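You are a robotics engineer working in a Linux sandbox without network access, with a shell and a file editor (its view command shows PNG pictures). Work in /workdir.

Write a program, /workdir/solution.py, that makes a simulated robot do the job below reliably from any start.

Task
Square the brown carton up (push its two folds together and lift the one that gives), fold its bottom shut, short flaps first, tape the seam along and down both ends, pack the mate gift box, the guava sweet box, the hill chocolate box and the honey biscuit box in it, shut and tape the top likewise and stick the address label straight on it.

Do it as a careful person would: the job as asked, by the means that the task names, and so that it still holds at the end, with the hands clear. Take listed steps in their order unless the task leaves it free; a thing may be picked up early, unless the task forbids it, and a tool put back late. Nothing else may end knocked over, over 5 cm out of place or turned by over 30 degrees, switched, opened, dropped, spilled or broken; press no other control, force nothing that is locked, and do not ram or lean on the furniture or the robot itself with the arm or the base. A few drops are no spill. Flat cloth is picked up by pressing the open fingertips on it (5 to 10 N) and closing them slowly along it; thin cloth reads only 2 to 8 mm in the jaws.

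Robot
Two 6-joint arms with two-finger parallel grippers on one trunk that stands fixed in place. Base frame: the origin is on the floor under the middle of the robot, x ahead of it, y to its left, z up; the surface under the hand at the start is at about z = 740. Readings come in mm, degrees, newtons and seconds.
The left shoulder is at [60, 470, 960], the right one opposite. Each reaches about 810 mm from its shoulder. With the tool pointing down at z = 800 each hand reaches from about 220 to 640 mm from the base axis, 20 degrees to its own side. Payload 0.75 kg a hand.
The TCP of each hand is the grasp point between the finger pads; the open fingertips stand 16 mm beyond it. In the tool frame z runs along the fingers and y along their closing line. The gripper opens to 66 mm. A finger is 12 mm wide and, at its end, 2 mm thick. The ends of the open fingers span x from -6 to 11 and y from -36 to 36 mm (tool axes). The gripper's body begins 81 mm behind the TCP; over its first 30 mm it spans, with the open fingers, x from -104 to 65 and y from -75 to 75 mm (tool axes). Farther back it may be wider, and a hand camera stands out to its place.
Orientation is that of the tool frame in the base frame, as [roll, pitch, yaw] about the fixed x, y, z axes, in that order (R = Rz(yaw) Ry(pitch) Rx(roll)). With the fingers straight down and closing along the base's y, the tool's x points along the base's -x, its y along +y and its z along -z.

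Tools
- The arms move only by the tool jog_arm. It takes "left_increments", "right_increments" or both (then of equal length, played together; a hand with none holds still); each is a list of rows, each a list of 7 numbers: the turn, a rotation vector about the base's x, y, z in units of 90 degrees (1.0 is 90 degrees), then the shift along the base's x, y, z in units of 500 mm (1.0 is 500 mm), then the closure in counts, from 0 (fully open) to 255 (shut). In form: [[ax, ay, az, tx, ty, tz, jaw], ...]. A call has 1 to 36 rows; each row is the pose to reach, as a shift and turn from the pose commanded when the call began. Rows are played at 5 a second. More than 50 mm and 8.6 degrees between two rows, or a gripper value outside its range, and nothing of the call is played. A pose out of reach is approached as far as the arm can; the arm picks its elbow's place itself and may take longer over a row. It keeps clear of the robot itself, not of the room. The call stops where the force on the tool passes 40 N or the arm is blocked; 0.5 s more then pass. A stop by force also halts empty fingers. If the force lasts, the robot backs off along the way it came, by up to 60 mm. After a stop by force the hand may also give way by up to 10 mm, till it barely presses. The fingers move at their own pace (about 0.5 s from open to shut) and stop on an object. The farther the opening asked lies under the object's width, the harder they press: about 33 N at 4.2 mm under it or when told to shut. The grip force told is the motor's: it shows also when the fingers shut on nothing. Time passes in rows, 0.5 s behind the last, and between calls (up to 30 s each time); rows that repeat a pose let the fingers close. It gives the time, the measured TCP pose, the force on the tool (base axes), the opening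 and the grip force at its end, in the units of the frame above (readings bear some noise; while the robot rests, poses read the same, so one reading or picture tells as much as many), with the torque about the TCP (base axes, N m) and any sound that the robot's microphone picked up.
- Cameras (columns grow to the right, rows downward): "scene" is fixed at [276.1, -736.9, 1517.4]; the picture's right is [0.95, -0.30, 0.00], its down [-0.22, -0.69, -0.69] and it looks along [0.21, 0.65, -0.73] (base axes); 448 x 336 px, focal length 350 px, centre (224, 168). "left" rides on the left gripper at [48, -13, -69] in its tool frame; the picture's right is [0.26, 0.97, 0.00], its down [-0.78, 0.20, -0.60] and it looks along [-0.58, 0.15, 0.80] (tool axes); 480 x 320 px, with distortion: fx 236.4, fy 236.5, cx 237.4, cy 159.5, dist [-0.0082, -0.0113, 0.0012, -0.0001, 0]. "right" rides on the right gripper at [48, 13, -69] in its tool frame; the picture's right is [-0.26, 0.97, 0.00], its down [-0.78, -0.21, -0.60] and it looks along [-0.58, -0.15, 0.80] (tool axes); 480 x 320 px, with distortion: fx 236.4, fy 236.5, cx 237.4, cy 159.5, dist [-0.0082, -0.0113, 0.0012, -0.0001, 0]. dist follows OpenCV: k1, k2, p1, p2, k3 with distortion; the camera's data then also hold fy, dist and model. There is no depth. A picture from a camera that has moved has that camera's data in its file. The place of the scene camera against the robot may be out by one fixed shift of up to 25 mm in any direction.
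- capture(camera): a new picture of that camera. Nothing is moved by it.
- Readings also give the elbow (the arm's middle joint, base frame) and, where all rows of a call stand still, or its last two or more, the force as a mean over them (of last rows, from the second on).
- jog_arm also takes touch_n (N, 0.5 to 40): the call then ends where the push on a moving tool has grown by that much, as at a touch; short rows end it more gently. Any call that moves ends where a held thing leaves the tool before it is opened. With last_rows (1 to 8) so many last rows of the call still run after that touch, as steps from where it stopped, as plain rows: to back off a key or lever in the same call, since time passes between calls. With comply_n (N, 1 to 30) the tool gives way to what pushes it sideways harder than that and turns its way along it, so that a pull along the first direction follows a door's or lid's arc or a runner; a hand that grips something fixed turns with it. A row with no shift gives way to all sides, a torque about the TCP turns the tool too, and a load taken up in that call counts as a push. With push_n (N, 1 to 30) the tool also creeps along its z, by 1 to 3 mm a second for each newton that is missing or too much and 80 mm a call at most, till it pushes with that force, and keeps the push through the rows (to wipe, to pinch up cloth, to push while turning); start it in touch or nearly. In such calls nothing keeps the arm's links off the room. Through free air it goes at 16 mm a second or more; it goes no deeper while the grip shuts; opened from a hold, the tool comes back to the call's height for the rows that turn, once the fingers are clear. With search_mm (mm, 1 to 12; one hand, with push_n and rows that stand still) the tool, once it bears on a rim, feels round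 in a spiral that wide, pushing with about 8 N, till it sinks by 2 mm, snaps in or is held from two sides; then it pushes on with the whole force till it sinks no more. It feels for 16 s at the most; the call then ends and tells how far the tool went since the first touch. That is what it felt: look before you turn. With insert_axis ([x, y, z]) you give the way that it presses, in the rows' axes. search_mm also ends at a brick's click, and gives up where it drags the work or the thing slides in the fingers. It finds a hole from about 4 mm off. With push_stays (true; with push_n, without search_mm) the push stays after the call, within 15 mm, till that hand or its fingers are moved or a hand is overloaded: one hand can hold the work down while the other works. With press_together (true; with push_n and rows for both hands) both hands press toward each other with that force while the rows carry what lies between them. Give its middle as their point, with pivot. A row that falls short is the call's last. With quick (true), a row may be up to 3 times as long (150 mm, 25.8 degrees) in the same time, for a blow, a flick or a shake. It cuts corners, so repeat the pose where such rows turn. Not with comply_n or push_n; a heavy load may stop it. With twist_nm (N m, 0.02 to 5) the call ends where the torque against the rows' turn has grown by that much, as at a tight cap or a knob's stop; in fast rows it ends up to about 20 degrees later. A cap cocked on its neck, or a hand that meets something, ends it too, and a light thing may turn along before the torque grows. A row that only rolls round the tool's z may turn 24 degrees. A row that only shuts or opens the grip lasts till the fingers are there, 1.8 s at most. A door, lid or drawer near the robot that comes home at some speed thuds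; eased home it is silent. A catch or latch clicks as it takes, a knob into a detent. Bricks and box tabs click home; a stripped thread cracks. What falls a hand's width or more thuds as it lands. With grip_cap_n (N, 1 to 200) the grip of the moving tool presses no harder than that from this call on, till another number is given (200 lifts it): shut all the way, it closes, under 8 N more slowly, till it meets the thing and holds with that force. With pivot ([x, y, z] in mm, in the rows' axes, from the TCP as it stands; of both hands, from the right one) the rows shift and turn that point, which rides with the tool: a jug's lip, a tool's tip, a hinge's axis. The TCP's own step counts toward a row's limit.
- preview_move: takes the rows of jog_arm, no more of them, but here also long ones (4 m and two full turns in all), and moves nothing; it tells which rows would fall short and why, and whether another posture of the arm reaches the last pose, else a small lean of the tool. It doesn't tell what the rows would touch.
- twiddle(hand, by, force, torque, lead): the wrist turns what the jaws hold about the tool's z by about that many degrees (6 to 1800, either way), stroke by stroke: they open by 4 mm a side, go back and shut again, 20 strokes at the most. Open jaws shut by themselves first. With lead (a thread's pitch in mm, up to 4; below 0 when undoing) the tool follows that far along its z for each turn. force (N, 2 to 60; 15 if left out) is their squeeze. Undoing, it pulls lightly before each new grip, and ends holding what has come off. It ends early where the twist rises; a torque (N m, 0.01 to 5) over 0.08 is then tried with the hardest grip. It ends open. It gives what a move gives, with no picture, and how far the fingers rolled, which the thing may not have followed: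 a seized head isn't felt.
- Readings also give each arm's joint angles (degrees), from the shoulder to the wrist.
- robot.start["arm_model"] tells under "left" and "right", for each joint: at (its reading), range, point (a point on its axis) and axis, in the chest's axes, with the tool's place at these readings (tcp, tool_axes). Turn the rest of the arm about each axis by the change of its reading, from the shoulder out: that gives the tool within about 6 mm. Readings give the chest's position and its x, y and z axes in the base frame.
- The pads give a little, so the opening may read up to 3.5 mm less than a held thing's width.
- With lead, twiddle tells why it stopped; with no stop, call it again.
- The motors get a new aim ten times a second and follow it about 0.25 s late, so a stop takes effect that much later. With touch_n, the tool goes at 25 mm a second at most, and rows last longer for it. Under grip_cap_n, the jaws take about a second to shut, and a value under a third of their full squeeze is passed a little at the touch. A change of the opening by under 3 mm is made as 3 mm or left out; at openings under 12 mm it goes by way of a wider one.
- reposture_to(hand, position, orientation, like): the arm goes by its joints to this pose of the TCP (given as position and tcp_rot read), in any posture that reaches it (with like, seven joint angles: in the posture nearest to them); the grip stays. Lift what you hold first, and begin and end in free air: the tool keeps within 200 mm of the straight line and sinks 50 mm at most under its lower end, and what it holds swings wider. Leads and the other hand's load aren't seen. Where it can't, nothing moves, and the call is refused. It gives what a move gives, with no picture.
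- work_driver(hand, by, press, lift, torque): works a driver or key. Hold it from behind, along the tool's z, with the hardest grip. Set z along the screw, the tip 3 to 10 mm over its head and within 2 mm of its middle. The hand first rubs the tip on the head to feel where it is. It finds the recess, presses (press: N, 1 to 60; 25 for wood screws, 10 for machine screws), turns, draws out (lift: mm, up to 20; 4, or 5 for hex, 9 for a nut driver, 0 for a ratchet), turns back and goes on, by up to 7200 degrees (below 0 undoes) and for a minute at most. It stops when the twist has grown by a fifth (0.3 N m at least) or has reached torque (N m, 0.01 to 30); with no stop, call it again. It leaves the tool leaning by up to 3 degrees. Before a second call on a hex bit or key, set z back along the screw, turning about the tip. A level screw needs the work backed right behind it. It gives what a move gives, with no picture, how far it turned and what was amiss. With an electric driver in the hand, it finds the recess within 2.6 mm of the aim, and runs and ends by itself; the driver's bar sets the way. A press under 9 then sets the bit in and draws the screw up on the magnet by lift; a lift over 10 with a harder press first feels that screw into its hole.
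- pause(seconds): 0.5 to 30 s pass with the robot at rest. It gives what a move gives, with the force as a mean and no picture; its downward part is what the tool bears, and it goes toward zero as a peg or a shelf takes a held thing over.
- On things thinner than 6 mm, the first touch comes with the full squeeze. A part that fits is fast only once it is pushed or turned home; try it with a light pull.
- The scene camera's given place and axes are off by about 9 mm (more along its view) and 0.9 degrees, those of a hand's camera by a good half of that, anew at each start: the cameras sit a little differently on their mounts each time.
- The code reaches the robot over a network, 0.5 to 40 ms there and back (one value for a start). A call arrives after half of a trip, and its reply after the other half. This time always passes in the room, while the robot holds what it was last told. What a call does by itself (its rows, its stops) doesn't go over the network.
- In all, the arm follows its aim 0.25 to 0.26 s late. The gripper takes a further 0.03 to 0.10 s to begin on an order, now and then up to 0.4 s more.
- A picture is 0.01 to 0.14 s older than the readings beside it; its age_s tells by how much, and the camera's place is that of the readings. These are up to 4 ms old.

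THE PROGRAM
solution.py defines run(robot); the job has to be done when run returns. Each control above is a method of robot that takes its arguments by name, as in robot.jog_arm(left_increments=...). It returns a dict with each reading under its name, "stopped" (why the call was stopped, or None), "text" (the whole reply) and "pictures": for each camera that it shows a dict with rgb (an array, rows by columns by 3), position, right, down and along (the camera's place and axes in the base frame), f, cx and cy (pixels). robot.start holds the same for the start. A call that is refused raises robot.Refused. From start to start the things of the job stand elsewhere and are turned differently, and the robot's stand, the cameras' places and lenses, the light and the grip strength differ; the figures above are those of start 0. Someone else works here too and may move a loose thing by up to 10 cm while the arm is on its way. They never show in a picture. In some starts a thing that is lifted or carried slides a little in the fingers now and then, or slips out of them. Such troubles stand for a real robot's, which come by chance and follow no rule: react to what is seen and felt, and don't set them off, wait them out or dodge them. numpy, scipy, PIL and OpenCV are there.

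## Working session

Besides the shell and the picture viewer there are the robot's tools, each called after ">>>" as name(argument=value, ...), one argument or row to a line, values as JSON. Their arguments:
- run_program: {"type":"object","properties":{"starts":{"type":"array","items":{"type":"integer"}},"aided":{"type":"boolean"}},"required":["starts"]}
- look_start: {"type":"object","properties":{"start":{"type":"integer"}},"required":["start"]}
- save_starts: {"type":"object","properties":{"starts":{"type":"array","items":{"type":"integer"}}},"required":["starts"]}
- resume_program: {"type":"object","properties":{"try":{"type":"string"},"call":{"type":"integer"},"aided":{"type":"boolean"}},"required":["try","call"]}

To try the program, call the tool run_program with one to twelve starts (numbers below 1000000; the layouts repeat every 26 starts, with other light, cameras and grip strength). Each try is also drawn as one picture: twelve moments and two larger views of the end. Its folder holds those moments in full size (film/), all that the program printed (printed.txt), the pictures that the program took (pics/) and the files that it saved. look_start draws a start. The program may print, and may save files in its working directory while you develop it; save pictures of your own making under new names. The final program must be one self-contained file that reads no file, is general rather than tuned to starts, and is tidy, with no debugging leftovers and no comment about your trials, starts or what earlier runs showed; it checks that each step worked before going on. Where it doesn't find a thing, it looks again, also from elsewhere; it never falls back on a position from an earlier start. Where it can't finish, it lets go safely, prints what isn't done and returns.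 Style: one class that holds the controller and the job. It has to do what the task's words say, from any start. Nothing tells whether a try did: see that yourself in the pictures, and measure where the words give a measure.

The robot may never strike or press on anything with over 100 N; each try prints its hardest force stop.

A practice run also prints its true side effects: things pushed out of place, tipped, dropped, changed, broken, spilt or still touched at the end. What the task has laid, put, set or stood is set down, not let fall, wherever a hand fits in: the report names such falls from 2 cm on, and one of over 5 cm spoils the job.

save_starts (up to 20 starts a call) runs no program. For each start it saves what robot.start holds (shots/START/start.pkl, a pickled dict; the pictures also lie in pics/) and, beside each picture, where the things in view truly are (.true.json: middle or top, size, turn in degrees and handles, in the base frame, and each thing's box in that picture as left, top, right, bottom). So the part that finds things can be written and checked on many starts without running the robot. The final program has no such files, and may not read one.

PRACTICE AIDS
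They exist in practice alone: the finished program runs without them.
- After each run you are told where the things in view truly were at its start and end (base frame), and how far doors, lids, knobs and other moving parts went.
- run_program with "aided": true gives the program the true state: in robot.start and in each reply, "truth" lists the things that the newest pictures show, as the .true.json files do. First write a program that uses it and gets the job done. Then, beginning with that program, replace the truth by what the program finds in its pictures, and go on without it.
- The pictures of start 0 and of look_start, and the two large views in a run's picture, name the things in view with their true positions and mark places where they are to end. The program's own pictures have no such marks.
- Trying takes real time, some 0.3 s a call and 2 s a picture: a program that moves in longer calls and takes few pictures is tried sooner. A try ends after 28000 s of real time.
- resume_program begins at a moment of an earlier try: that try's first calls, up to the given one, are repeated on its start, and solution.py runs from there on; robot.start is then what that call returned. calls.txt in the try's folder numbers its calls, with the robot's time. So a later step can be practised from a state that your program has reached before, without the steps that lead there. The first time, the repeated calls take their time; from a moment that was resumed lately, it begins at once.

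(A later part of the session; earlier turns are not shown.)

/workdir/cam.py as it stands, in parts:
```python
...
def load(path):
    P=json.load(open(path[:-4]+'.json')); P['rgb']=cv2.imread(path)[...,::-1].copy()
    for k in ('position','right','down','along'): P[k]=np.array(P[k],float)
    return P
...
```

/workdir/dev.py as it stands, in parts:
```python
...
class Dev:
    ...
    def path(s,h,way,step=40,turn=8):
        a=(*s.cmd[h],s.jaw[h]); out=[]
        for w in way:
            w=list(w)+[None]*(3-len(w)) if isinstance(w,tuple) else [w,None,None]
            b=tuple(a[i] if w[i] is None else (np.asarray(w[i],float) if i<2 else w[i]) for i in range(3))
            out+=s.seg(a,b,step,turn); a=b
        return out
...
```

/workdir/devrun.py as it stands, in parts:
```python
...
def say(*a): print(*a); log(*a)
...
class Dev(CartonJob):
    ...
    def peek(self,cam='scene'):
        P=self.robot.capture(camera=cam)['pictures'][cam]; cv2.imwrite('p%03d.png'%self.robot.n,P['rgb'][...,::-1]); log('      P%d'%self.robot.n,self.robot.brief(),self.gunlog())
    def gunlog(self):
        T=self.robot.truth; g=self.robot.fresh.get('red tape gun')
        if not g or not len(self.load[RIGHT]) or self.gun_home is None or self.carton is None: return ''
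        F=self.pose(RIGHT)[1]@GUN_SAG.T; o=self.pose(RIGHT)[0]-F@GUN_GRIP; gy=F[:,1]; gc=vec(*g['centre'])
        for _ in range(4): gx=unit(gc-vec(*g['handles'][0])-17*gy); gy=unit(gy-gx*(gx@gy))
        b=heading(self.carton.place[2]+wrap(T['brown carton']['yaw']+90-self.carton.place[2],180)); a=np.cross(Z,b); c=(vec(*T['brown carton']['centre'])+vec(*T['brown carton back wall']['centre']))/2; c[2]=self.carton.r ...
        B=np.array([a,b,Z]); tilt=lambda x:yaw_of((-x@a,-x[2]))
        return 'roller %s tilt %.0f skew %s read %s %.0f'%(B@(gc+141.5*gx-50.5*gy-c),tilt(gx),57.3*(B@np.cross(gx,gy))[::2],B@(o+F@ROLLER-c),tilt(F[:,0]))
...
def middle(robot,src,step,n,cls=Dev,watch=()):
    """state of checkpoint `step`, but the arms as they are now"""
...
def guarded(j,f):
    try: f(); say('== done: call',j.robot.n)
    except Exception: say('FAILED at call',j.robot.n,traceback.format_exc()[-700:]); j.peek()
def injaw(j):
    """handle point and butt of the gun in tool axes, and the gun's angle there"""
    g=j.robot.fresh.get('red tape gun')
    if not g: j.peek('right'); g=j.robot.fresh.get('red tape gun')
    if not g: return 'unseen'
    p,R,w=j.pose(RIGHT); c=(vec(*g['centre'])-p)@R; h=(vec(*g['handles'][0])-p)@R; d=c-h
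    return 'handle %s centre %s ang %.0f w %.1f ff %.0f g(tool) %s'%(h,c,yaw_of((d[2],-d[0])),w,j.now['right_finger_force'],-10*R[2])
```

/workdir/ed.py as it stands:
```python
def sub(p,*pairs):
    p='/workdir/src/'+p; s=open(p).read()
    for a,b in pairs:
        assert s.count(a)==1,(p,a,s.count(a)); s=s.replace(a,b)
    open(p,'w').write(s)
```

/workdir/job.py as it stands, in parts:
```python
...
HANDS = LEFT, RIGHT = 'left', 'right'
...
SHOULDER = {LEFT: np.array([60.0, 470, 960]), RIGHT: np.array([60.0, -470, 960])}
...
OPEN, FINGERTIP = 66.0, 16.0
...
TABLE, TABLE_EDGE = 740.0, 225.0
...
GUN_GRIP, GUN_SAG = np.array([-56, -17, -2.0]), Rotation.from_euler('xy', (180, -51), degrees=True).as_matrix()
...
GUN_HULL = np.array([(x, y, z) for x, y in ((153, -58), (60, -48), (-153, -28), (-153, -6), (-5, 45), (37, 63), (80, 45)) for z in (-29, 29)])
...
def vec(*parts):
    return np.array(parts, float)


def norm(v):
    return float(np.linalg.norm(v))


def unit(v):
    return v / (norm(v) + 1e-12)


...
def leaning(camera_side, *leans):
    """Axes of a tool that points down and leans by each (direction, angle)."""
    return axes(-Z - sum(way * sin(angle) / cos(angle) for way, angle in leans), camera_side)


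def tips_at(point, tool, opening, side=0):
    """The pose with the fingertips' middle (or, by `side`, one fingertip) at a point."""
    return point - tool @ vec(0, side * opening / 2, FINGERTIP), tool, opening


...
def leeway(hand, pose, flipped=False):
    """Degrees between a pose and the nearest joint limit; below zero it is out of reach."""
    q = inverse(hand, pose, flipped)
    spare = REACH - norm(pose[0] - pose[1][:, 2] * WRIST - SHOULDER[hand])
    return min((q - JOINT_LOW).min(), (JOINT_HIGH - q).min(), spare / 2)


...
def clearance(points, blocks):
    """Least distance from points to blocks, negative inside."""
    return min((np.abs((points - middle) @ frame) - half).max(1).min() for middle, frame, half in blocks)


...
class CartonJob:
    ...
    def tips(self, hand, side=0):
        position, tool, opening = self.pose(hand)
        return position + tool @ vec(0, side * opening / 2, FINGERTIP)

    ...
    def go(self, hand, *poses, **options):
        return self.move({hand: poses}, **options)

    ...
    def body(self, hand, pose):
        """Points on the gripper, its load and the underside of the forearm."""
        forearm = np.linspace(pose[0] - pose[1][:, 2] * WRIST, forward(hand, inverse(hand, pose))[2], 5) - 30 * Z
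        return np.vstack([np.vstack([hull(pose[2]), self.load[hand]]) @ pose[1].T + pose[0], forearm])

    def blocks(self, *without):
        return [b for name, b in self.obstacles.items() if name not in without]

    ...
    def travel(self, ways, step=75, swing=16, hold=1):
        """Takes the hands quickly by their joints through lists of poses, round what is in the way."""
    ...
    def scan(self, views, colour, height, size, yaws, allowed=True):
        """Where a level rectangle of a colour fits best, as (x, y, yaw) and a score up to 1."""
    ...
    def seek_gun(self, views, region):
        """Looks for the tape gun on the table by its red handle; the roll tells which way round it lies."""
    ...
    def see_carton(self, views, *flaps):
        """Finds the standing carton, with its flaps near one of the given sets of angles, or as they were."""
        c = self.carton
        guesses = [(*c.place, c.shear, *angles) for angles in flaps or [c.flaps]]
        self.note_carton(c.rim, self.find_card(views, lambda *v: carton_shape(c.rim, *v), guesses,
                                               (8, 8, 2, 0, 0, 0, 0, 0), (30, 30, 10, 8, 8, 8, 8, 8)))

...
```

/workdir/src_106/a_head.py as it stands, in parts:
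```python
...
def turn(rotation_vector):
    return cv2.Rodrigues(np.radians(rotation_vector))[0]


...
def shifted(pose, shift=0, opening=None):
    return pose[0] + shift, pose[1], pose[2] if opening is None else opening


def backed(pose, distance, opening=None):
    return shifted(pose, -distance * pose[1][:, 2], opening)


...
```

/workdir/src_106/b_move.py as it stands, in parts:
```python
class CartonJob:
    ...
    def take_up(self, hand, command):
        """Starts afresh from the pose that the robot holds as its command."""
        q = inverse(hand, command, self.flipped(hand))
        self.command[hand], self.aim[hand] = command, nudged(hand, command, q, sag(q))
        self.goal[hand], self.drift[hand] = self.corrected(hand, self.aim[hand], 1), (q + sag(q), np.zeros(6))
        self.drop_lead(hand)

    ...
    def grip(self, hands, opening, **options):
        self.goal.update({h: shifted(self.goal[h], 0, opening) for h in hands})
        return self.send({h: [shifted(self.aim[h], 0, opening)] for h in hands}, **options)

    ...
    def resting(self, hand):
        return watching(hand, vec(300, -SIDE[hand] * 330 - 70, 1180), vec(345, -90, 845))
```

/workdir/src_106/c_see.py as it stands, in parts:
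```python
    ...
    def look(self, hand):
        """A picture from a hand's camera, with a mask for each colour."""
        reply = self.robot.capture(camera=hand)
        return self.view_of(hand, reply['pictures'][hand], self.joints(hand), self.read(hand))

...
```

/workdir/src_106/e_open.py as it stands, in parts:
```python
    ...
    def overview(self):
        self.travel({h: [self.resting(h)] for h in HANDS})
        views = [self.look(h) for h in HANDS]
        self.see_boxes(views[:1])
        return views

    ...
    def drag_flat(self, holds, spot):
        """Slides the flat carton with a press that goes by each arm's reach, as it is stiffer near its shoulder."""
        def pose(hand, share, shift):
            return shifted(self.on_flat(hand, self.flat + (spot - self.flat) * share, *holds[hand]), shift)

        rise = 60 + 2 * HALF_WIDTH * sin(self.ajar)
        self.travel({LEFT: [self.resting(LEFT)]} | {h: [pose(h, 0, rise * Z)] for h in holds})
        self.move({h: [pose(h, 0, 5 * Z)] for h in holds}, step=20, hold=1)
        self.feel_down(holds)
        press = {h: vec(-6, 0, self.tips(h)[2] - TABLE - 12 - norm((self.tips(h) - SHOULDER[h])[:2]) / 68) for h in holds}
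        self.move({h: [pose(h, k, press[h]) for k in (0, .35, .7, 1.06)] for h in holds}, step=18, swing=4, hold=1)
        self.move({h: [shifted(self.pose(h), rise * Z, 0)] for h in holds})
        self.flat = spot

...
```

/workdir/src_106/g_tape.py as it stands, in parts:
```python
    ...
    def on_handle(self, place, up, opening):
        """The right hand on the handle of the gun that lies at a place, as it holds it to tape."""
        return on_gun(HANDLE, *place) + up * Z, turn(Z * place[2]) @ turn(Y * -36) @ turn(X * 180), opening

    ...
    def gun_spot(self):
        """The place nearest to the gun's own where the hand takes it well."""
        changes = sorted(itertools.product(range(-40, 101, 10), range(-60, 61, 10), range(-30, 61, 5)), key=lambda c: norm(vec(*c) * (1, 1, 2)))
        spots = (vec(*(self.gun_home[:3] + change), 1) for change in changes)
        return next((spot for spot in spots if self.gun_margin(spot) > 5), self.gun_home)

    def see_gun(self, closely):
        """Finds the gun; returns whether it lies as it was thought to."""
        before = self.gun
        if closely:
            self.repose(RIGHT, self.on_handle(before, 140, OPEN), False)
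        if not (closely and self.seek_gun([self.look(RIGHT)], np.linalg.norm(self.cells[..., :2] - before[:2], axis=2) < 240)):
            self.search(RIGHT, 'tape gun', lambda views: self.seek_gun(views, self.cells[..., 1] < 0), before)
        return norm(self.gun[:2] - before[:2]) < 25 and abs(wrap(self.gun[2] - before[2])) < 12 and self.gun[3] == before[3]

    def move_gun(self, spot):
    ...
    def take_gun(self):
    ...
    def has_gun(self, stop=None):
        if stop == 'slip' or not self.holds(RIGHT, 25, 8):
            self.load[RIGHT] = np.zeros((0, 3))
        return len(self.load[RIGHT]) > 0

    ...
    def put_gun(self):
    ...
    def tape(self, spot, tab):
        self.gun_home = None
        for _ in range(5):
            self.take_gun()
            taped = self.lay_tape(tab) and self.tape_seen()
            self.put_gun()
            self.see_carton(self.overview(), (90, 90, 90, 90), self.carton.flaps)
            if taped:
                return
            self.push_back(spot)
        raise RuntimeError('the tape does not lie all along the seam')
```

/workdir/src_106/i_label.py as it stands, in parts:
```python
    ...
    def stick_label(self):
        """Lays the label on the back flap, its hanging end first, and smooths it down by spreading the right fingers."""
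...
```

```bash
cd /workdir; grep -E '^#3(5[5-9]|6[0-6]) ' runs/106_start53/log.txt | cut -c1-200
cat > /tmp/e1.py <<'E'
from ed import sub
sub('g_tape.py',
('''    def see_gun(self, closely):
        """Finds the gun; returns whether it lies as it was thought to."""
        before = self.gun
''','''    def tip_gun(self, views):
        """Tips the gun onto its side if it has come to stand on its roll; returns whether it was seen to stand so."""
        handle, red = self.scan(views, 'red', 42, (110, 30), range(-90, 90, 6), self.tabletop & (self.cells[..., 1] < 0))
        roll, orange = self.scan(views, 'orange', 95, (80, 46), [handle[2]], np.linalg.norm(self.cells[..., :2] - handle[:2], axis=2) < 170)
        if min(red, orange) < .4:
            return False
        nose = unit(vec(*(roll - handle)[:2], 0))
        top, side = vec(*handle[:2], TABLE + 78) + 125 * nose, np.cross(nose, Z)
        side *= np.sign(side @ (SHOULDER[RIGHT] + 400 * X - top))
        way = [tips_at(top + aside * side + up * Z, leaning(-X), 0) for aside, up in ((-75, 110), (-75, 0), (50, 0), (50, 110))]
        if min(min(leeway(RIGHT, p), clearance(self.body(RIGHT, p), self.blocks('gun'))) for p in way) < 0:
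            return False
        self.travel({RIGHT: way[:1]})
        self.go(RIGHT, *way[1:], step=15)
        self.gun = vec(*top[:2], 0, 0)
        return True

    def see_gun(self, closely):
        """Finds the gun; returns whether it lies as it was thought to."""
        def seek(views):
            return self.seek_gun(views, self.cells[..., 1] < 0) or len(views) > 2 and self.tip_gun(views)

        before = self.gun
'''),
('''lambda views: self.seek_gun(views, self.cells[..., 1] < 0), before)''','''seek, before)'''),
('''and self.gun[3] == before[3]\n''','''and self.gun[3] == before[3] != 0\n'''),
('''            self.put_gun()
            self.see_carton(self.overview(), (90''','''            try:
                self.put_gun()
            except RuntimeError as trouble:
                if self.has_gun():
                    raise
                print(f'The tape gun is not put back: {trouble}.')
            self.see_carton(self.overview(), (90'''))
sub('e_open.py',
('''        press = {h: vec(-6, 0, self.tips(h)[2] - TABLE - 12 - norm((self.tips(h) - SHOULDER[h])[:2]) / 68) for h in holds}
''','''        depth = {h: np.interp(norm((self.tips(h) - SHOULDER[h])[:2]), (290, 420, 700), (2.3, 6.2, 10.3)) for h in holds}
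        press = {h: vec(-6, 0, self.tips(h)[2] - TABLE - 12 - depth[h]) for h in holds}
'''))
E
PYTHONPATH=. python3 /tmp/e1.py; sh build.sh; diff job.py job_106.py | head -70
```

```text
#355 t564 pe:1688>lay_tape:1662>end_tape:1640><genexpr>:1640>roll:1585 rows 17 | r tips [197.2   7.4 986.8] lag [2.2 0.  9.9] F [-0.5  1.  -8.4] w 22.9 q [ 91  12 100 -55  52  38] ['heard: snap']
#356 t567 lambda>:1863>tape:1688>lay_tape:1662>end_tape:1642>roll:1585 rows 10 | r tips [ 137.1  -70.8 1083.1] lag [-1.9 -3.7  7.1] F [-1.2  6.3 -2.3] w 22.6 q [101  -7 104 -48  68  33] 
#357 t568 <lambda>:1863>tape:1688>lay_tape:1663 rows 3 | l tips [401.4 -13.3 895.9] lag [-0.3 -2.   1.2] F [-0.8 -0.3 -3.3] w 55.8 q [ 40  42  68  50  64 -91] 
#358 t569 <lambda>:1863>tape:1688>tape_seen:1676>travel:532 rows 5 | l tips [280.7  71.2 981.5] lag [2.6 1.1 2.2] F [ 3.8 -5.5  0.3] w 65.7 q [ 61   1 106   0  43   0] 
#359 look left <lambda>:1863>tape:1688>tape_seen:1677>look:564 front [428.0, -3.0, 792.0] -22.0 88 back wall [363.0, -164.0, 798.0]   btf 90 bw 90 fbf 88 ftf 90 lbf 90 ltf 90 lw 90 rtf 90
#360 t577 ambda>:1863>tape:1689>put_gun:1538>bring_gun:1531>travel:532 rows 41 | r tips [ 366.1 -577.7  952.4] lag [-0.  0. -0.] F [0.1 0.  1.5] w 0.0 q [-36 -20 139  41  40  40] | l tips [ 324.9  189
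#361 t578 <lambda>:1863>tape:1689>put_gun:1538>bring_gun:1528 rows 2 | r tips [ 366.5 -578.3 1001.2] lag [-0.5  0.6  1.1] F [-0.2 -0.3 -4.1] w 65.7 q [-36 -24 132  34  49  50] 
#362 t581 pe:1689>put_gun:1538>bring_gun:1529>overview:1033>travel:532 rows 11 | l tips [ 326.9  188.5 1116.4] lag [-0.5 -0.   1.4] F [-4.7  3.4 -4. ] w 65.7 q [ 32  -2  84  27  89 -27] | r tips [ 327
#363 look left tape:1689>put_gun:1538>bring_gun:1529>overview:1034>look:564 front [428.0, -3.0, 792.0] -22.0 88 back wall [363.0, -164.0, 798.0]   bbf 88 btf 90 bw 90 ftf 90 ltf 90 lw 90 rtf 90 rw 90
#364 look right tape:1689>put_gun:1538>bring_gun:1529>overview:1034>look:564 front [428.0, -3.0, 792.0] -22.0 88 back wall [363.0, -164.0, 798.0]   bbf 88 btf 90 bw 90 ftf 90 ltf 90 lw 90 rtf 90 rw 90
#365 t583 >take_gun:1505>see_gun:1441>search:849>repose:544>travel:532 rows 6 | r tips [ 358.7 -544.5 1048.1] lag [-3.3  0.3 -3.1] F [-6.   1.5 -3. ] w 65.7 q [-12   2  90  -3 105  -2] 
#366 look right ring_gun:1530>take_gun:1505>see_gun:1441>search:850>look:564 front [428.0, -3.0, 792.0] -22.0 88 btf 90 ftf 90 ltf 90 lw 90 rtf 90
1105,1106c1105
<         depth = {h: np.interp(norm((self.tips(h) - SHOULDER[h])[:2]), (290, 420, 700), (2.3, 6.2, 10.3)) for h in holds}
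<         press = {h: vec(-6, 0, self.tips(h)[2] - TABLE - 12 - depth[h]) for h in holds}
---
>         press = {h: vec(-6, 0, self.tips(h)[2] - TABLE - 12 - norm((self.tips(h) - SHOULDER[h])[:2]) / 68) for h in holds}
1436,1452d1434
<     def tip_gun(self, views):
<         """Tips the gun onto its side if it has come to stand on its roll; returns whether it was seen to stand so."""
<         handle, red = self.scan(views, 'red', 42, (110, 30), range(-90, 90, 6), self.tabletop & (self.cells[..., 1] < 0))
<         roll, orange = self.scan(views, 'orange', 95, (80, 46), [handle[2]], np.linalg.norm(self.cells[..., :2] - handle[:2], axis=2) < 170)
<         if min(red, orange) < .4:
<             return False
<         nose = unit(vec(*(roll - handle)[:2], 0))
<         top, side = vec(*handle[:2], TABLE + 78) + 125 * nose, np.cross(nose, Z)
<         side *= np.sign(side @ (SHOULDER[RIGHT] + 400 * X - top))
<         way = [tips_at(top + aside * side + up * Z, leaning(-X), 0) for aside, up in ((-75, 110), (-75, 0), (50, 0), (50, 110))]
<         if min(min(leeway(RIGHT, p), clearance(self.body(RIGHT, p), self.blocks('gun'))) for p in way) < 0:
<             return False
<         self.travel({RIGHT: way[:1]})
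<         self.go(RIGHT, *way[1:], step=15)
<         self.gun = vec(*top[:2], 0, 0)
<         return True
< 
1455,1457d1436
<         def seek(views):
<             return self.seek_gun(views, self.cells[..., 1] < 0) or len(views) > 2 and self.tip_gun(views)
< 
1462,1463c1441,1442
<             self.search(RIGHT, 'tape gun', seek, before)
<         return norm(self.gun[:2] - before[:2]) < 25 and abs(wrap(self.gun[2] - before[2])) < 12 and self.gun[3] == before[3] != 0
---
>             self.search(RIGHT, 'tape gun', lambda views: self.seek_gun(views, self.cells[..., 1] < 0), before)
>         return norm(self.gun[:2] - before[:2]) < 25 and abs(wrap(self.gun[2] - before[2])) < 12 and self.gun[3] == before[3]
1710,1715c1689
<             try:
<                 self.put_gun()
<             except RuntimeError as trouble:
<                 if self.has_gun():
<                     raise
<                 print(f'The tape gun is not put back: {trouble}.')
---
>             self.put_gun()
```

```bash
cd /workdir; cat > solution.py <<'E'
import sys; sys.path.insert(0,"/workdir")
from devrun import *
def run(robot):
    j=middle(robot,106,11,364); j.robot.more='gun'
    j.gun_home=j.gun.copy(); j.gun=vec(360,-545,0,0); j.obstacles.pop('gun',None)
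    def f():
        j.see_carton([j.look(h) for h in HANDS],(90,90,90,90))
        j.put_gun(); j.see_carton(j.overview()); j.stick_label()
    guarded(j,f)
E
```

```text
(no output)
```

>>> resume_program(
  try="106_start53",
  call=364,
  aided=true,
)

```text
start 53: the program ran to its end; ended at 629 s after 51 calls; force stops 5, the hardest at 48 N; side effects: parcel label is still touched; picture: runs/110_start53/film.png
truly, at the start (base frame, mm): brown carton middle [329.0, -183.0, 742.0], turned -99.0 degrees; mate gift box middle [477.0, 21.0, 760.0], turned -14.0 degrees; brown carton inside top [284.0, -176.0, 828.0], turned -99.0 degrees; guava sweet box middle [274.0, 159.0, 757.0], turned 28.0 degrees; hill chocolate box middle [513.0, 188.0, 753.0], turned 13.0 degrees; honey biscuit box middle [391.0, 173.0, 760.0], turned -62.0 degrees; address label middle [603.0, 21.0, 815.0], turned -103.0 degrees; brown carton left wall middle [334.0, -148.0, 749.0], turned to 2.0 degrees (shut 90.0, open 0.0); brown carton left top flap middle [423.0, -162.0, 749.0], turned to 0.0 degrees (shut 90.0, open 0.0); brown carton front top flap middle [421.0, -197.0, 742.0], turned to 0.0 degrees (shut 90.0, open 0.0); brown carton left bottom flap middle [245.0, -134.0, 749.0], turned to 0.0 degrees (shut 90.0, open 0.0); brown carton front bottom flap middle [236.0, -169.0, 742.0], turned to 0.0 degrees (shut 90.0, open 0.0); brown carton back wall middle [303.0, -351.0, 752.0], turned to 178.0 degrees (shut 90.0, open 0.0); brown carton back top flap middle [396.0, -365.0, 752.0], turned to 0.0 degrees (shut 90.0, open 0.0); brown carton back bottom flap middle [210.0, -336.0, 752.0], turned to 0.0 degrees (shut 90.0, open 0.0); brown carton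 right wall middle [297.0, -386.0, 745.0], turned to 2.0 degrees (shut 90.0, open 0.0)
truly, at the end (base frame, mm): brown carton middle [393.0, 3.0, 876.0], turned 165.0 degrees; mate gift box middle [333.0, 303.0, 760.0], turned -120.0 degrees; brown carton inside top [370.0, -81.0, 921.0], turned 165.0 degrees; guava sweet box middle [274.0, 159.0, 757.0], turned 28.0 degrees; hill chocolate box middle [508.0, 170.0, 753.0], turned 90.0 degrees; address label middle [390.0, -46.0, 938.0], turned -107.0 degrees; brown carton front bottom flap middle [382.0, -39.0, 929.0], turned to 87.5 degrees (shut 90.0, open 0.0); brown carton left bottom flap middle [447.0, -102.0, 924.0], turned to 89.6 degrees (shut 90.0, open 0.0); brown carton right bottom flap middle [295.0, -61.0, 924.0], turned to 89.6 degrees (shut 90.0, open 0.0); brown carton back bottom flap middle [360.0, -124.0, 929.0], turned to 87.8 degrees (shut 90.0, open 0.0); brown carton right wall middle [253.0, -50.0, 876.0], turned to 90.3 degrees (shut 90.0, open 0.0); brown carton back wall middle [349.0, -165.0, 876.0], turned to 89.7 degrees (shut 90.0, open 0.0); brown carton front top flap middle [393.0, 3.0, 783.0], turned to -0.0 degrees (shut 90.0, open 0.0); brown carton right top flap middle [253.0, -49.0, 787.0], turned to 0.0 degrees (shut 90.0, open 0.0); brown carton left top flap middle [488.0, -113.0, 787.0], turned to 0.0 degrees (shut 90.0, open 0.0); brown carton back top flap middle [349.0, -165.0, 783.0], turned to 0.1 degrees (shut 90.0, open 0.0)
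truly, parts that move: brown carton left wall turns from 90 (shut) to 0 (open) degrees: 2 at the start, 2 to 90.3 on the way, 90.3 at the end; brown carton left top flap turns from 90 (shut) to 0 (open) degrees: 0 at the start, 0 to 0 on the way, 0 at the end; brown carton front top flap turns from 90 (shut) to 0 (open) degrees: 0 at the start, -3.1 to 18.4 on the way, -0 at the end; brown carton left bottom flap turns from 90 (shut) to 0 (open) degrees: 0 at the start, 0 to 89.6 on the way, 89.6 at the end; brown carton front bottom flap turns from 90 (shut) to 0 (open) degrees: 0 at the start, 0 to 87.6 on the way, 87.5 at the end; brown carton back wall turns from 90 (shut) to 0 (open) degrees: 178 at the start, 89.7 to 178 on the way, 89.7 at the end; brown carton back top flap turns from 90 (shut) to 0 (open) degrees: 0 at the start, -18.5 to 4 on the way, 0.1 at the end; brown carton back bottom flap turns from 90 (shut) to 0 (open) degrees: 0 at the start, 0 to 87.8 on the way, 87.8 at the end
FAILED at call 414 Traceback (most recent call last):
  File "/workdir/devrun.py", line 104, in guarded
    try: f(); say('== done: call',j.robot.n)
         ~^^
  File "solution.py", line 8, in f
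    j.put_gun(); j.see_carton(j.overview()); j.stick_label()
                                             ~~~~~~~~~~~~~^^
  File "/workdir/job.py", line 1866, in stick_label
    self.travel({RIGHT: [self.on_top(-24, 70, 4)]})
    ~~~~~~~~~~~^^^^^^^^^^^^^^^^^^^^^^^^^^^^^^^^^^^^
  File "/workdir/job.py", line 534, in travel
    raise RuntimeError('an arm was stopped on its way')
RuntimeError: an arm was stopped on its way
```

View /workdir/runs/110_start53/film.png

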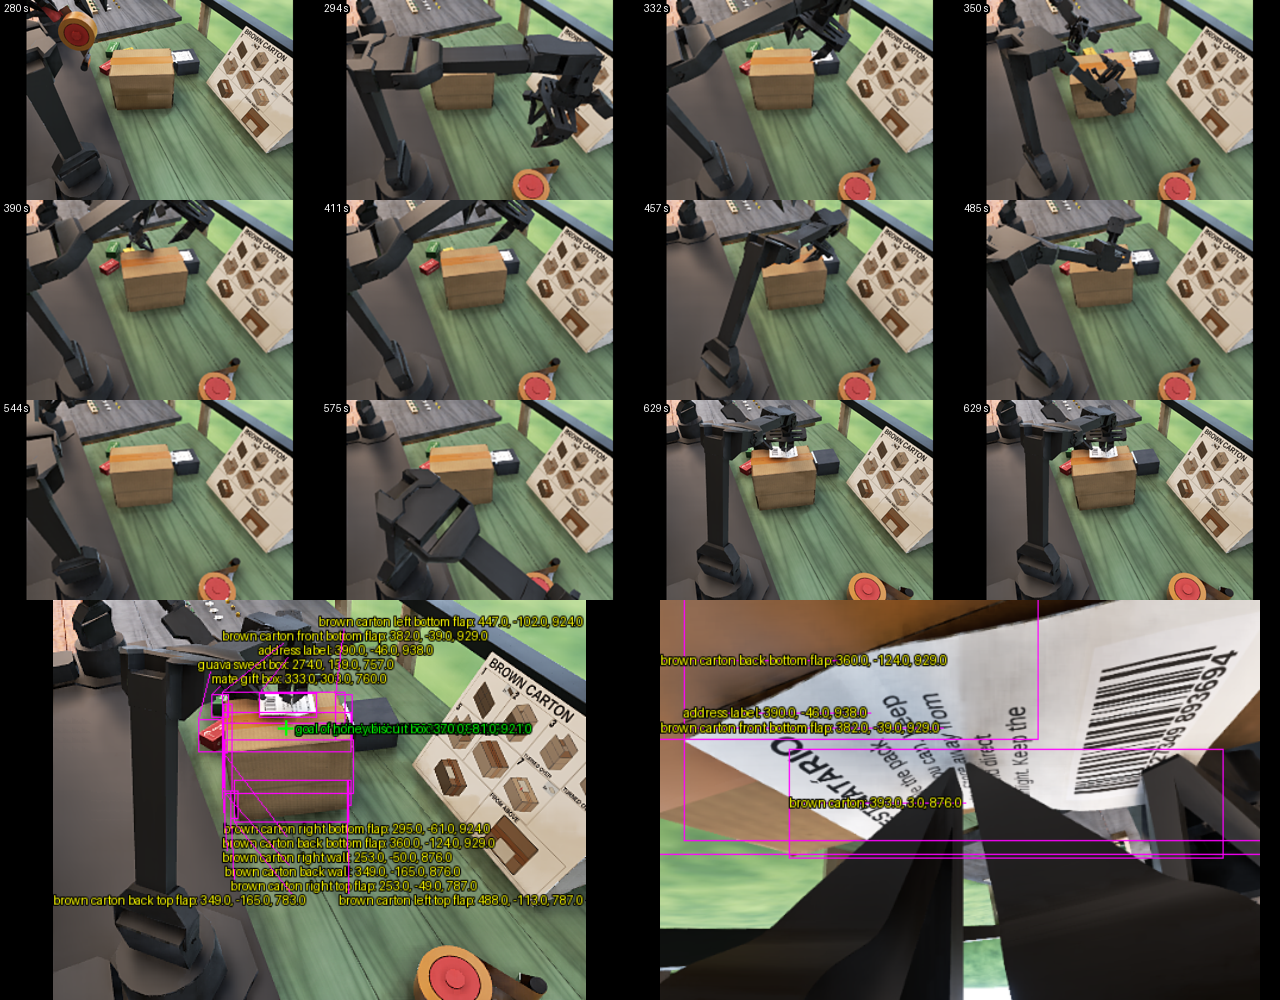

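```bash
cd /workdir; head -30 runs/110_start53/log.txt | cut -c1-220; grep -n 'tip_gun' runs/110_start53/log.txt | cut -c1-200
```

```text
#365 look left look:564 
#366 look right look:564 
   fit see_carton:1275>find_card:1047 [401.6  -7.5  73.6   0.4  90.   90.   90.   90. ] -> [381.5   7.6  72.7   0.5  90.   90.   90.   90. ] sd [8.5 2.7 0.8 6.9 8.  8.  8.  8. ] agree 0.89
#367 t563 put_gun:1559>bring_gun:1549 rows 2 | r tips [ 283.7 -271.7 1361.5] lag [-0.1 -0.1  0.1] F [-2.  -1.4 -2.7] w 65.7 q [ 30   4  17  19 126 -37] ['right hand out of reach, approached as far as the arm can: row 1 (
      T  
#368 t565 put_gun:1559>bring_gun:1550>overview:1033>travel:532 rows 7 | l tips [ 328.4  186.7 1118.9] lag [-1.9  1.8 -1.2] F [ 6.4 -4.2  3.1] w 65.7 q [ 33  -2  83  26  89 -26] | r tips [ 332.3 -332.3 1110.2] lag [-4.8 -
      T back wall [345.0, -148.0, 876.0]   bbf 88 btf -1 bw 90 fbf 88 lbf 90 ltf 0 lw 90 rbf 90 rtf 0 
#369 look left put_gun:1559>bring_gun:1550>overview:1034>look:564 front [394.0, 19.0, 876.0] 163.0 90 back wall [345.0, -148.0, 876.0]   bbf 88 btf -1 bw 90 fbf 88 ftf 2 lbf 90 lw 90 rbf 90 rw 90
#370 look right put_gun:1559>bring_gun:1550>overview:1034>look:564 front [394.0, 19.0, 876.0] 163.0 90 back wall [345.0, -148.0, 876.0]   bbf 88 btf -1 bw 90 fbf 88 ftf 2 lbf 90 lw 90 rbf 90 rw 90
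   fit put_gun:1559>bring_gun:1550>see_carton:1275>find_card:1047 [365.5 -64.4  72.7   0.5  90.   90.   90.   90. ] -> [367.3 -66.6  72.9   0.1  90.   90.   90.   90.3] sd [0.8 0.5 0.4 0.8 8.  8.  8.  8. ] agree 0.45
   fit put_gun:1559>bring_gun:1550>see_carton:1275>find_card:1047 [381.5   7.6  72.7   0.5  90.   90.   90.   90. ] -> [367.3 -66.5  72.9   0.1  90.   90.   90.   90.3] sd [0.8 0.5 0.4 0.8 8.  8.  8.  8. ] agree 0.44
#371 t567 559>bring_gun:1550>see_carton:1275>find_card:1042>travel:532 rows 2 | l tips [ 311.8  215.8 1164.4] lag [-0.4 -2.3  3.3] F [ 0.5 -1.7 -3.1] w 65.7 q [ 30  -5  78  27  98 -25] | r tips [ 311.3 -362.  1160.4] lag
      T front [394.0, 19.0, 876.0] 163.0 90 back wall [345.0, -148.0, 876.0]   bbf 88 btf -1 bw 90 fbf 88 lbf 90 lw 90 rbf 90 rw 90 
#372 look left :1559>bring_gun:1550>see_carton:1275>find_card:1043>look:564 front [394.0, 19.0, 876.0] 163.0 90 back wall [345.0, -148.0, 876.0]   bbf 88 btf -1 bw 90 fbf 88 lbf 90 lw 90 rbf 90 rw 90
#373 look right :1559>bring_gun:1550>see_carton:1275>find_card:1043>look:564 front [394.0, 19.0, 876.0] 163.0 90 back wall [345.0, -148.0, 876.0]   bbf 88 btf -1 bw 90 fbf 88 lbf 90 lw 90 rbf 90 rw 90
   fit put_gun:1559>bring_gun:1550>see_carton:1275>find_card:1047 [365.5 -72.4  68.7   0.5  90.   90.   90.   90. ] -> [367.  -66.6  72.7   0.4  90.   90.   90.   90. ] sd [0.7 0.6 0.5 0.7 8.  8.  8.  8. ] agree 0.53
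   fit put_gun:1559>bring_gun:1550>see_carton:1275>find_card:1047 [381.5   7.6  72.7   0.5  90.   90.   90.   90. ] -> [367.  -66.7  72.9   0.4  90.   90.   90.   90. ] sd [0.7 0.6 0.5 0.8 8.  8.  8.  8. ] agree 0.55
#374 t568 >take_gun:1526>see_gun:1462>search:849>repose:544>travel:532 rows 4 | r tips [ 296.8 -313.3 1045.1] lag [ 3.5 -0.  -0.2] F [ 1.6 -0.6  3. ] w 65.7 q [ 35  -3  95  -3 103  -1] 
      T front [394.0, 19.0, 876.0] 163.0 90 back wall [345.0, -148.0, 876.0]   bbf 88 btf -1 bw 90 fbf 88 lbf 90 ltf 0 lw 90 rbf 90 rw 90 
#375 look right ring_gun:1551>take_gun:1526>see_gun:1462>search:850>look:564 front [394.0, 19.0, 876.0] 163.0 90 back wall [345.0, -148.0, 876.0]   bbf 88 btf -1 bw 90 fbf 88 lbf 90 ltf 0 lw 90 rbf 90 rw 90
#376 t570 >take_gun:1526>see_gun:1462>search:849>repose:544>travel:532 rows 4 | r tips [ 301.3 -156.8 1044.9] lag [5.8 2.3 0. ] F [-4.8 -8.8 -3.6] w 65.7 q [ 54  20  65  -3 111  -1] 
      T front [394.0, 19.0, 876.0] 163.0 90 back wall [345.0, -148.0, 876.0]   bbf 88 btf -1 bw 90 fbf 88 lbf 90 lw 90 rbf 90 rtf 0 rw 90 
#377 look right ring_gun:1551>take_gun:1526>see_gun:1462>search:850>look:564 front [394.0, 19.0, 876.0] 163.0 90 back wall [345.0, -148.0, 876.0]   bbf 88 btf -1 bw 90 fbf 88 lbf 90 lw 90 rbf 90 rtf 0 rw 90
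#378 t572 >take_gun:1526>see_gun:1462>search:849>repose:544>travel:532 rows 6 | r tips [ 287.6 -470.3 1044.9] lag [ 2.8  3.6 -0. ] F [5.3 2.1 2.3] w 65.7 q [  2 -14 107  -3 103  -2] 
      T front [394.0, 19.0, 876.0] 163.0 90 back wall [345.0, -148.0, 876.0]   bbf 88 btf -1 bw 90 fbf 88 lbf 90 rbf 90 rw 90 red [387.0, -644.0, 769.0] 55.0 0 
#379 look right ring_gun:1551>take_gun:1526>see_gun:1462>search:850>look:564 front [394.0, 19.0, 876.0] 163.0 90 back wall [345.0, -148.0, 876.0]   bbf 88 btf -1 bw 90 fbf 88 lbf 90 rbf 90 rw 90 red [387.0, -644.0, 769.0
   fit take_gun:1526>see_gun:1462>search:851>seek:1456>seek_gun:831 [ 375.8 -643.    60. ] -> [ 386.2 -644.9   56.2] sd [0.8 0.9 0.5] agree 0.88
#380 t575 ng_gun:1551>take_gun:1526>see_gun:1460>repose:544>travel:532 rows 10 | r tips [ 371.2 -692.8  894.5] lag [5.5 2.9 1.4] F [-3.1  4.3  1.2] w 65.7 q [-53  18 104  32  74  56] 
      T front [394.0, 19.0, 876.0] 163.0 90 bbf 88 fbf 88 lbf 90 rbf 90 rw 90 red [387.0, -644.0, 769.0] 55.0 0 
#381 look right _gun:1559>bring_gun:1551>take_gun:1526>see_gun:1461>look:564 front [394.0, 19.0, 876.0] 163.0 90 bbf 88 fbf 88 lbf 90 rbf 90 rw 90 red [387.0, -644.0, 769.0] 55.0 0
```

```bash
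cd /workdir; cat > solution.py <<'E'
import sys; sys.path.insert(0,"/workdir")
from devrun import *
def run(robot):
    j=middle(robot,106,6,184); j.robot.more='gun'
    j.gun_home=j.gun.copy(); j.load[RIGHT]=(GUN_HULL-GUN_GRIP)@GUN_SAG; j.obstacles.pop('gun',None)
    for h in HANDS: j.command[h]=shifted(j.command[h],0,0 if h==RIGHT else OPEN); j.take_up(h,j.command[h])
    def held(x,y,yaw,up,op=0):
        F=turn(Z*yaw)@turn(Y*-20)@turn(X*-87)
        return vec(x,y,789+up)+F@GUN_GRIP,F@GUN_SAG,op
    def f():
        close_by = vec(290, -450, 1060), turn(Z * -50) @ turn(Y * 70) @ turn(X * 90) @ GUN_SAG, 0
        spot=j.gun_spot()
        j.travel({RIGHT:[close_by,j.on_handle(spot,160,0)],LEFT:[j.resting(LEFT)]},step=36,swing=9)
        for x,y,yaw in ((520,-470,50),(500,-520,70),(520,-450,40)):
            say('leeway',[leeway(RIGHT,held(x,y,yaw,u)) for u in (200,55)])
            if not j.has_gun(): j.take_gun()
            j.travel({RIGHT:[held(x,y,yaw,200)]},step=36,swing=9); j.go(RIGHT,held(x,y,yaw,52),step=15); j.grip([RIGHT],OPEN); j.load[RIGHT]=np.zeros((0,3))
            j.go(RIGHT,backed(j.goal[RIGHT],70),shifted(backed(j.goal[RIGHT],70),150*Z)); j.peek(); say(j.robot.fresh.get('red tape gun'))
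            j.gun=vec(x,y,0,0); j.see_carton(j.overview(),(90,90,90,90)); j.take_gun(); say('taken',j.robot.n,injaw(j))
        j.put_gun()
    guarded(j,f)
E
```

```text
(no output)
```

>>> resume_program(
  try="106_start53",
  call=184,
  aided=true,
)

```text
start 53: the program ran to its end; ended at 380 s after 71 calls; force stops 0; side effects: none; picture: runs/111_start53/film.png
truly, at the start (base frame, mm): brown carton middle [329.0, -183.0, 742.0], turned -99.0 degrees; mate gift box middle [477.0, 21.0, 760.0], turned -14.0 degrees; brown carton inside top [284.0, -176.0, 828.0], turned -99.0 degrees; guava sweet box middle [274.0, 159.0, 757.0], turned 28.0 degrees; hill chocolate box middle [513.0, 188.0, 753.0], turned 13.0 degrees; honey biscuit box middle [391.0, 173.0, 760.0], turned -62.0 degrees; address label middle [603.0, 21.0, 815.0], turned -103.0 degrees; brown carton left wall middle [334.0, -148.0, 749.0], turned to 2.0 degrees (shut 90.0, open 0.0); brown carton left top flap middle [423.0, -162.0, 749.0], turned to 0.0 degrees (shut 90.0, open 0.0); brown carton front top flap middle [421.0, -197.0, 742.0], turned to 0.0 degrees (shut 90.0, open 0.0); brown carton left bottom flap middle [245.0, -134.0, 749.0], turned to 0.0 degrees (shut 90.0, open 0.0); brown carton front bottom flap middle [236.0, -169.0, 742.0], turned to 0.0 degrees (shut 90.0, open 0.0); brown carton back wall middle [303.0, -351.0, 752.0], turned to 178.0 degrees (shut 90.0, open 0.0); brown carton back top flap middle [396.0, -365.0, 752.0], turned to 0.0 degrees (shut 90.0, open 0.0); brown carton back bottom flap middle [210.0, -336.0, 752.0], turned to 0.0 degrees (shut 90.0, open 0.0); brown carton right wall middle [297.0, -386.0, 745.0],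 turned to 2.0 degrees (shut 90.0, open 0.0)
truly, at the end (base frame, mm): brown carton middle [365.0, 13.0, 876.0], turned 152.0 degrees; brown carton inside top [324.0, -64.0, 921.0], turned 152.0 degrees; hill chocolate box middle [508.0, 170.0, 753.0], turned 90.0 degrees; honey biscuit box middle [404.0, 213.0, 760.0], turned -89.0 degrees; address label middle [603.0, 21.0, 815.0], turned -103.0 degrees; brown carton back wall middle [285.0, -142.0, 876.0], turned to 89.7 degrees (shut 90.0, open 0.0); brown carton back bottom flap middle [305.0, -103.0, 929.0], turned to 87.7 degrees (shut 90.0, open 0.0); brown carton front bottom flap middle [345.0, -26.0, 929.0], turned to 87.6 degrees (shut 90.0, open 0.0); red tape gun middle [317.0, -428.0, 789.0], turned 106.0 degrees; brown carton left bottom flap middle [394.0, -101.0, 924.0], turned to 89.6 degrees (shut 90.0, open 0.0); brown carton right bottom flap middle [255.0, -28.0, 924.0], turned to 89.6 degrees (shut 90.0, open 0.0); brown carton back top flap middle [285.0, -142.0, 783.0], turned to 0.1 degrees (shut 90.0, open 0.0); brown carton left wall middle [433.0, -121.0, 876.0], turned to 90.3 degrees (shut 90.0, open 0.0); brown carton right wall middle [217.0, -8.0, 876.0], turned to 90.3 degrees (shut 90.0, open 0.0); brown carton front top flap middle [364.0, 12.0, 783.0], turned to 0.7 degrees (shut 90.0, open 0.0); brown carton left top flap middle [433.0, -121.0, 787.0], turned to 0.0 degrees (shut 90.0, open 0.0)
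truly, parts that move: brown carton left wall turns from 90 (shut) to 0 (open) degrees: 2 at the start, 2 to 90.3 on the way, 90.3 at the end; brown carton left top flap turns from 90 (shut) to 0 (open) degrees: 0 at the start, 0 to 0 on the way, 0 at the end; brown carton front top flap turns from 90 (shut) to 0 (open) degrees: 0 at the start, 0 to 0.7 on the way, 0.7 at the end; brown carton left bottom flap turns from 90 (shut) to 0 (open) degrees: 0 at the start, 0 to 89.6 on the way, 89.6 at the end; brown carton front bottom flap turns from 90 (shut) to 0 (open) degrees: 0 at the start, 0 to 87.6 on the way, 87.6 at the end; brown carton back wall turns from 90 (shut) to 0 (open) degrees: 178 at the start, 89.7 to 178 on the way, 89.7 at the end; brown carton back top flap turns from 90 (shut) to 0 (open) degrees: 0 at the start, 0 to 0.9 on the way, 0.1 at the end; brown carton back bottom flap turns from 90 (shut) to 0 (open) degrees: 0 at the start, 0 to 87.7 on the way, 87.7 at the end
leeway [np.float64(22.657587958803617), np.float64(16.949894299945598)]
{'name': 'red tape gun', 'centre': [497.0, -587.0, 769.0], 'size': [307.0, 125.0, 58.0], 'yaw': 3.0, 'tilt': 0, 'foot_top_z': [740.0, 798.0], 'handles': [[405.0, -610.0, 769.0]]}
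taken 204 handle [-21.   -1.8 -31.1] centre [ 34.3 -21.7  43.2] ang -37 w 21.7 ff 28 g(tool) [-5.7  0.1  8.2]
leeway [np.float64(33.76829030718015), np.float64(16.45295648081452)]
{'name': 'red tape gun', 'centre': [551.0, -561.0, 769.0], 'size': [307.0, 125.0, 58.0], 'yaw': 64.0, 'tilt': 0, 'foot_top_z': [740.0, 798.0], 'handles': [[525.0, -652.0, 769.0]]}
taken 222 handle [-18.7   1.  -28.2] centre [ 38.3 -18.2  44.5] ang -38 w 21.7 ff 28 g(tool) [-5.8  0.1  8.1]
leeway [np.float64(-0.5902681822713021), np.float64(-0.17943922318940508)]
{'name': 'red tape gun', 'centre': [501.0, -448.0, 808.0], 'size': [307.0, 125.0, 58.0], 'yaw': 31.0, 'tilt': 90, 'foot_top_z': [727.0, 889.0], 'handles': [[424.0, -495.0, 837.0]]}
FAILED at call 254 n guarded
    try: f(); say('== done: call',j.robot.n)
         ~^^
  File "solution.py", line 19, in f
    j.gun=vec(x,y,0,0); j.see_carton(j.overview(),(90,90,90,90)); j.take_gun(); say('taken',j.robot.n,injaw(j))
                                                                  ~~~~~~~~~~^^
  File "/workdir/job.py", line 1526, in take_gun
    if not self.see_gun(handy):
           ~~~~~~~~~~~~^^^^^^^
  File "/workdir/job.py", line 1462, in see_gun
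    self.search(RIGHT, 'tape gun', seek, before)
    ~~~~~~~~~~~^^^^^^^^^^^^^^^^^^^^^^^^^^^^^^^^^
  File "/workdir/job.py", line 853, in search
    raise RuntimeError(f'the {what} is not to be seen')
RuntimeError: the tape gun is not to be seen
```

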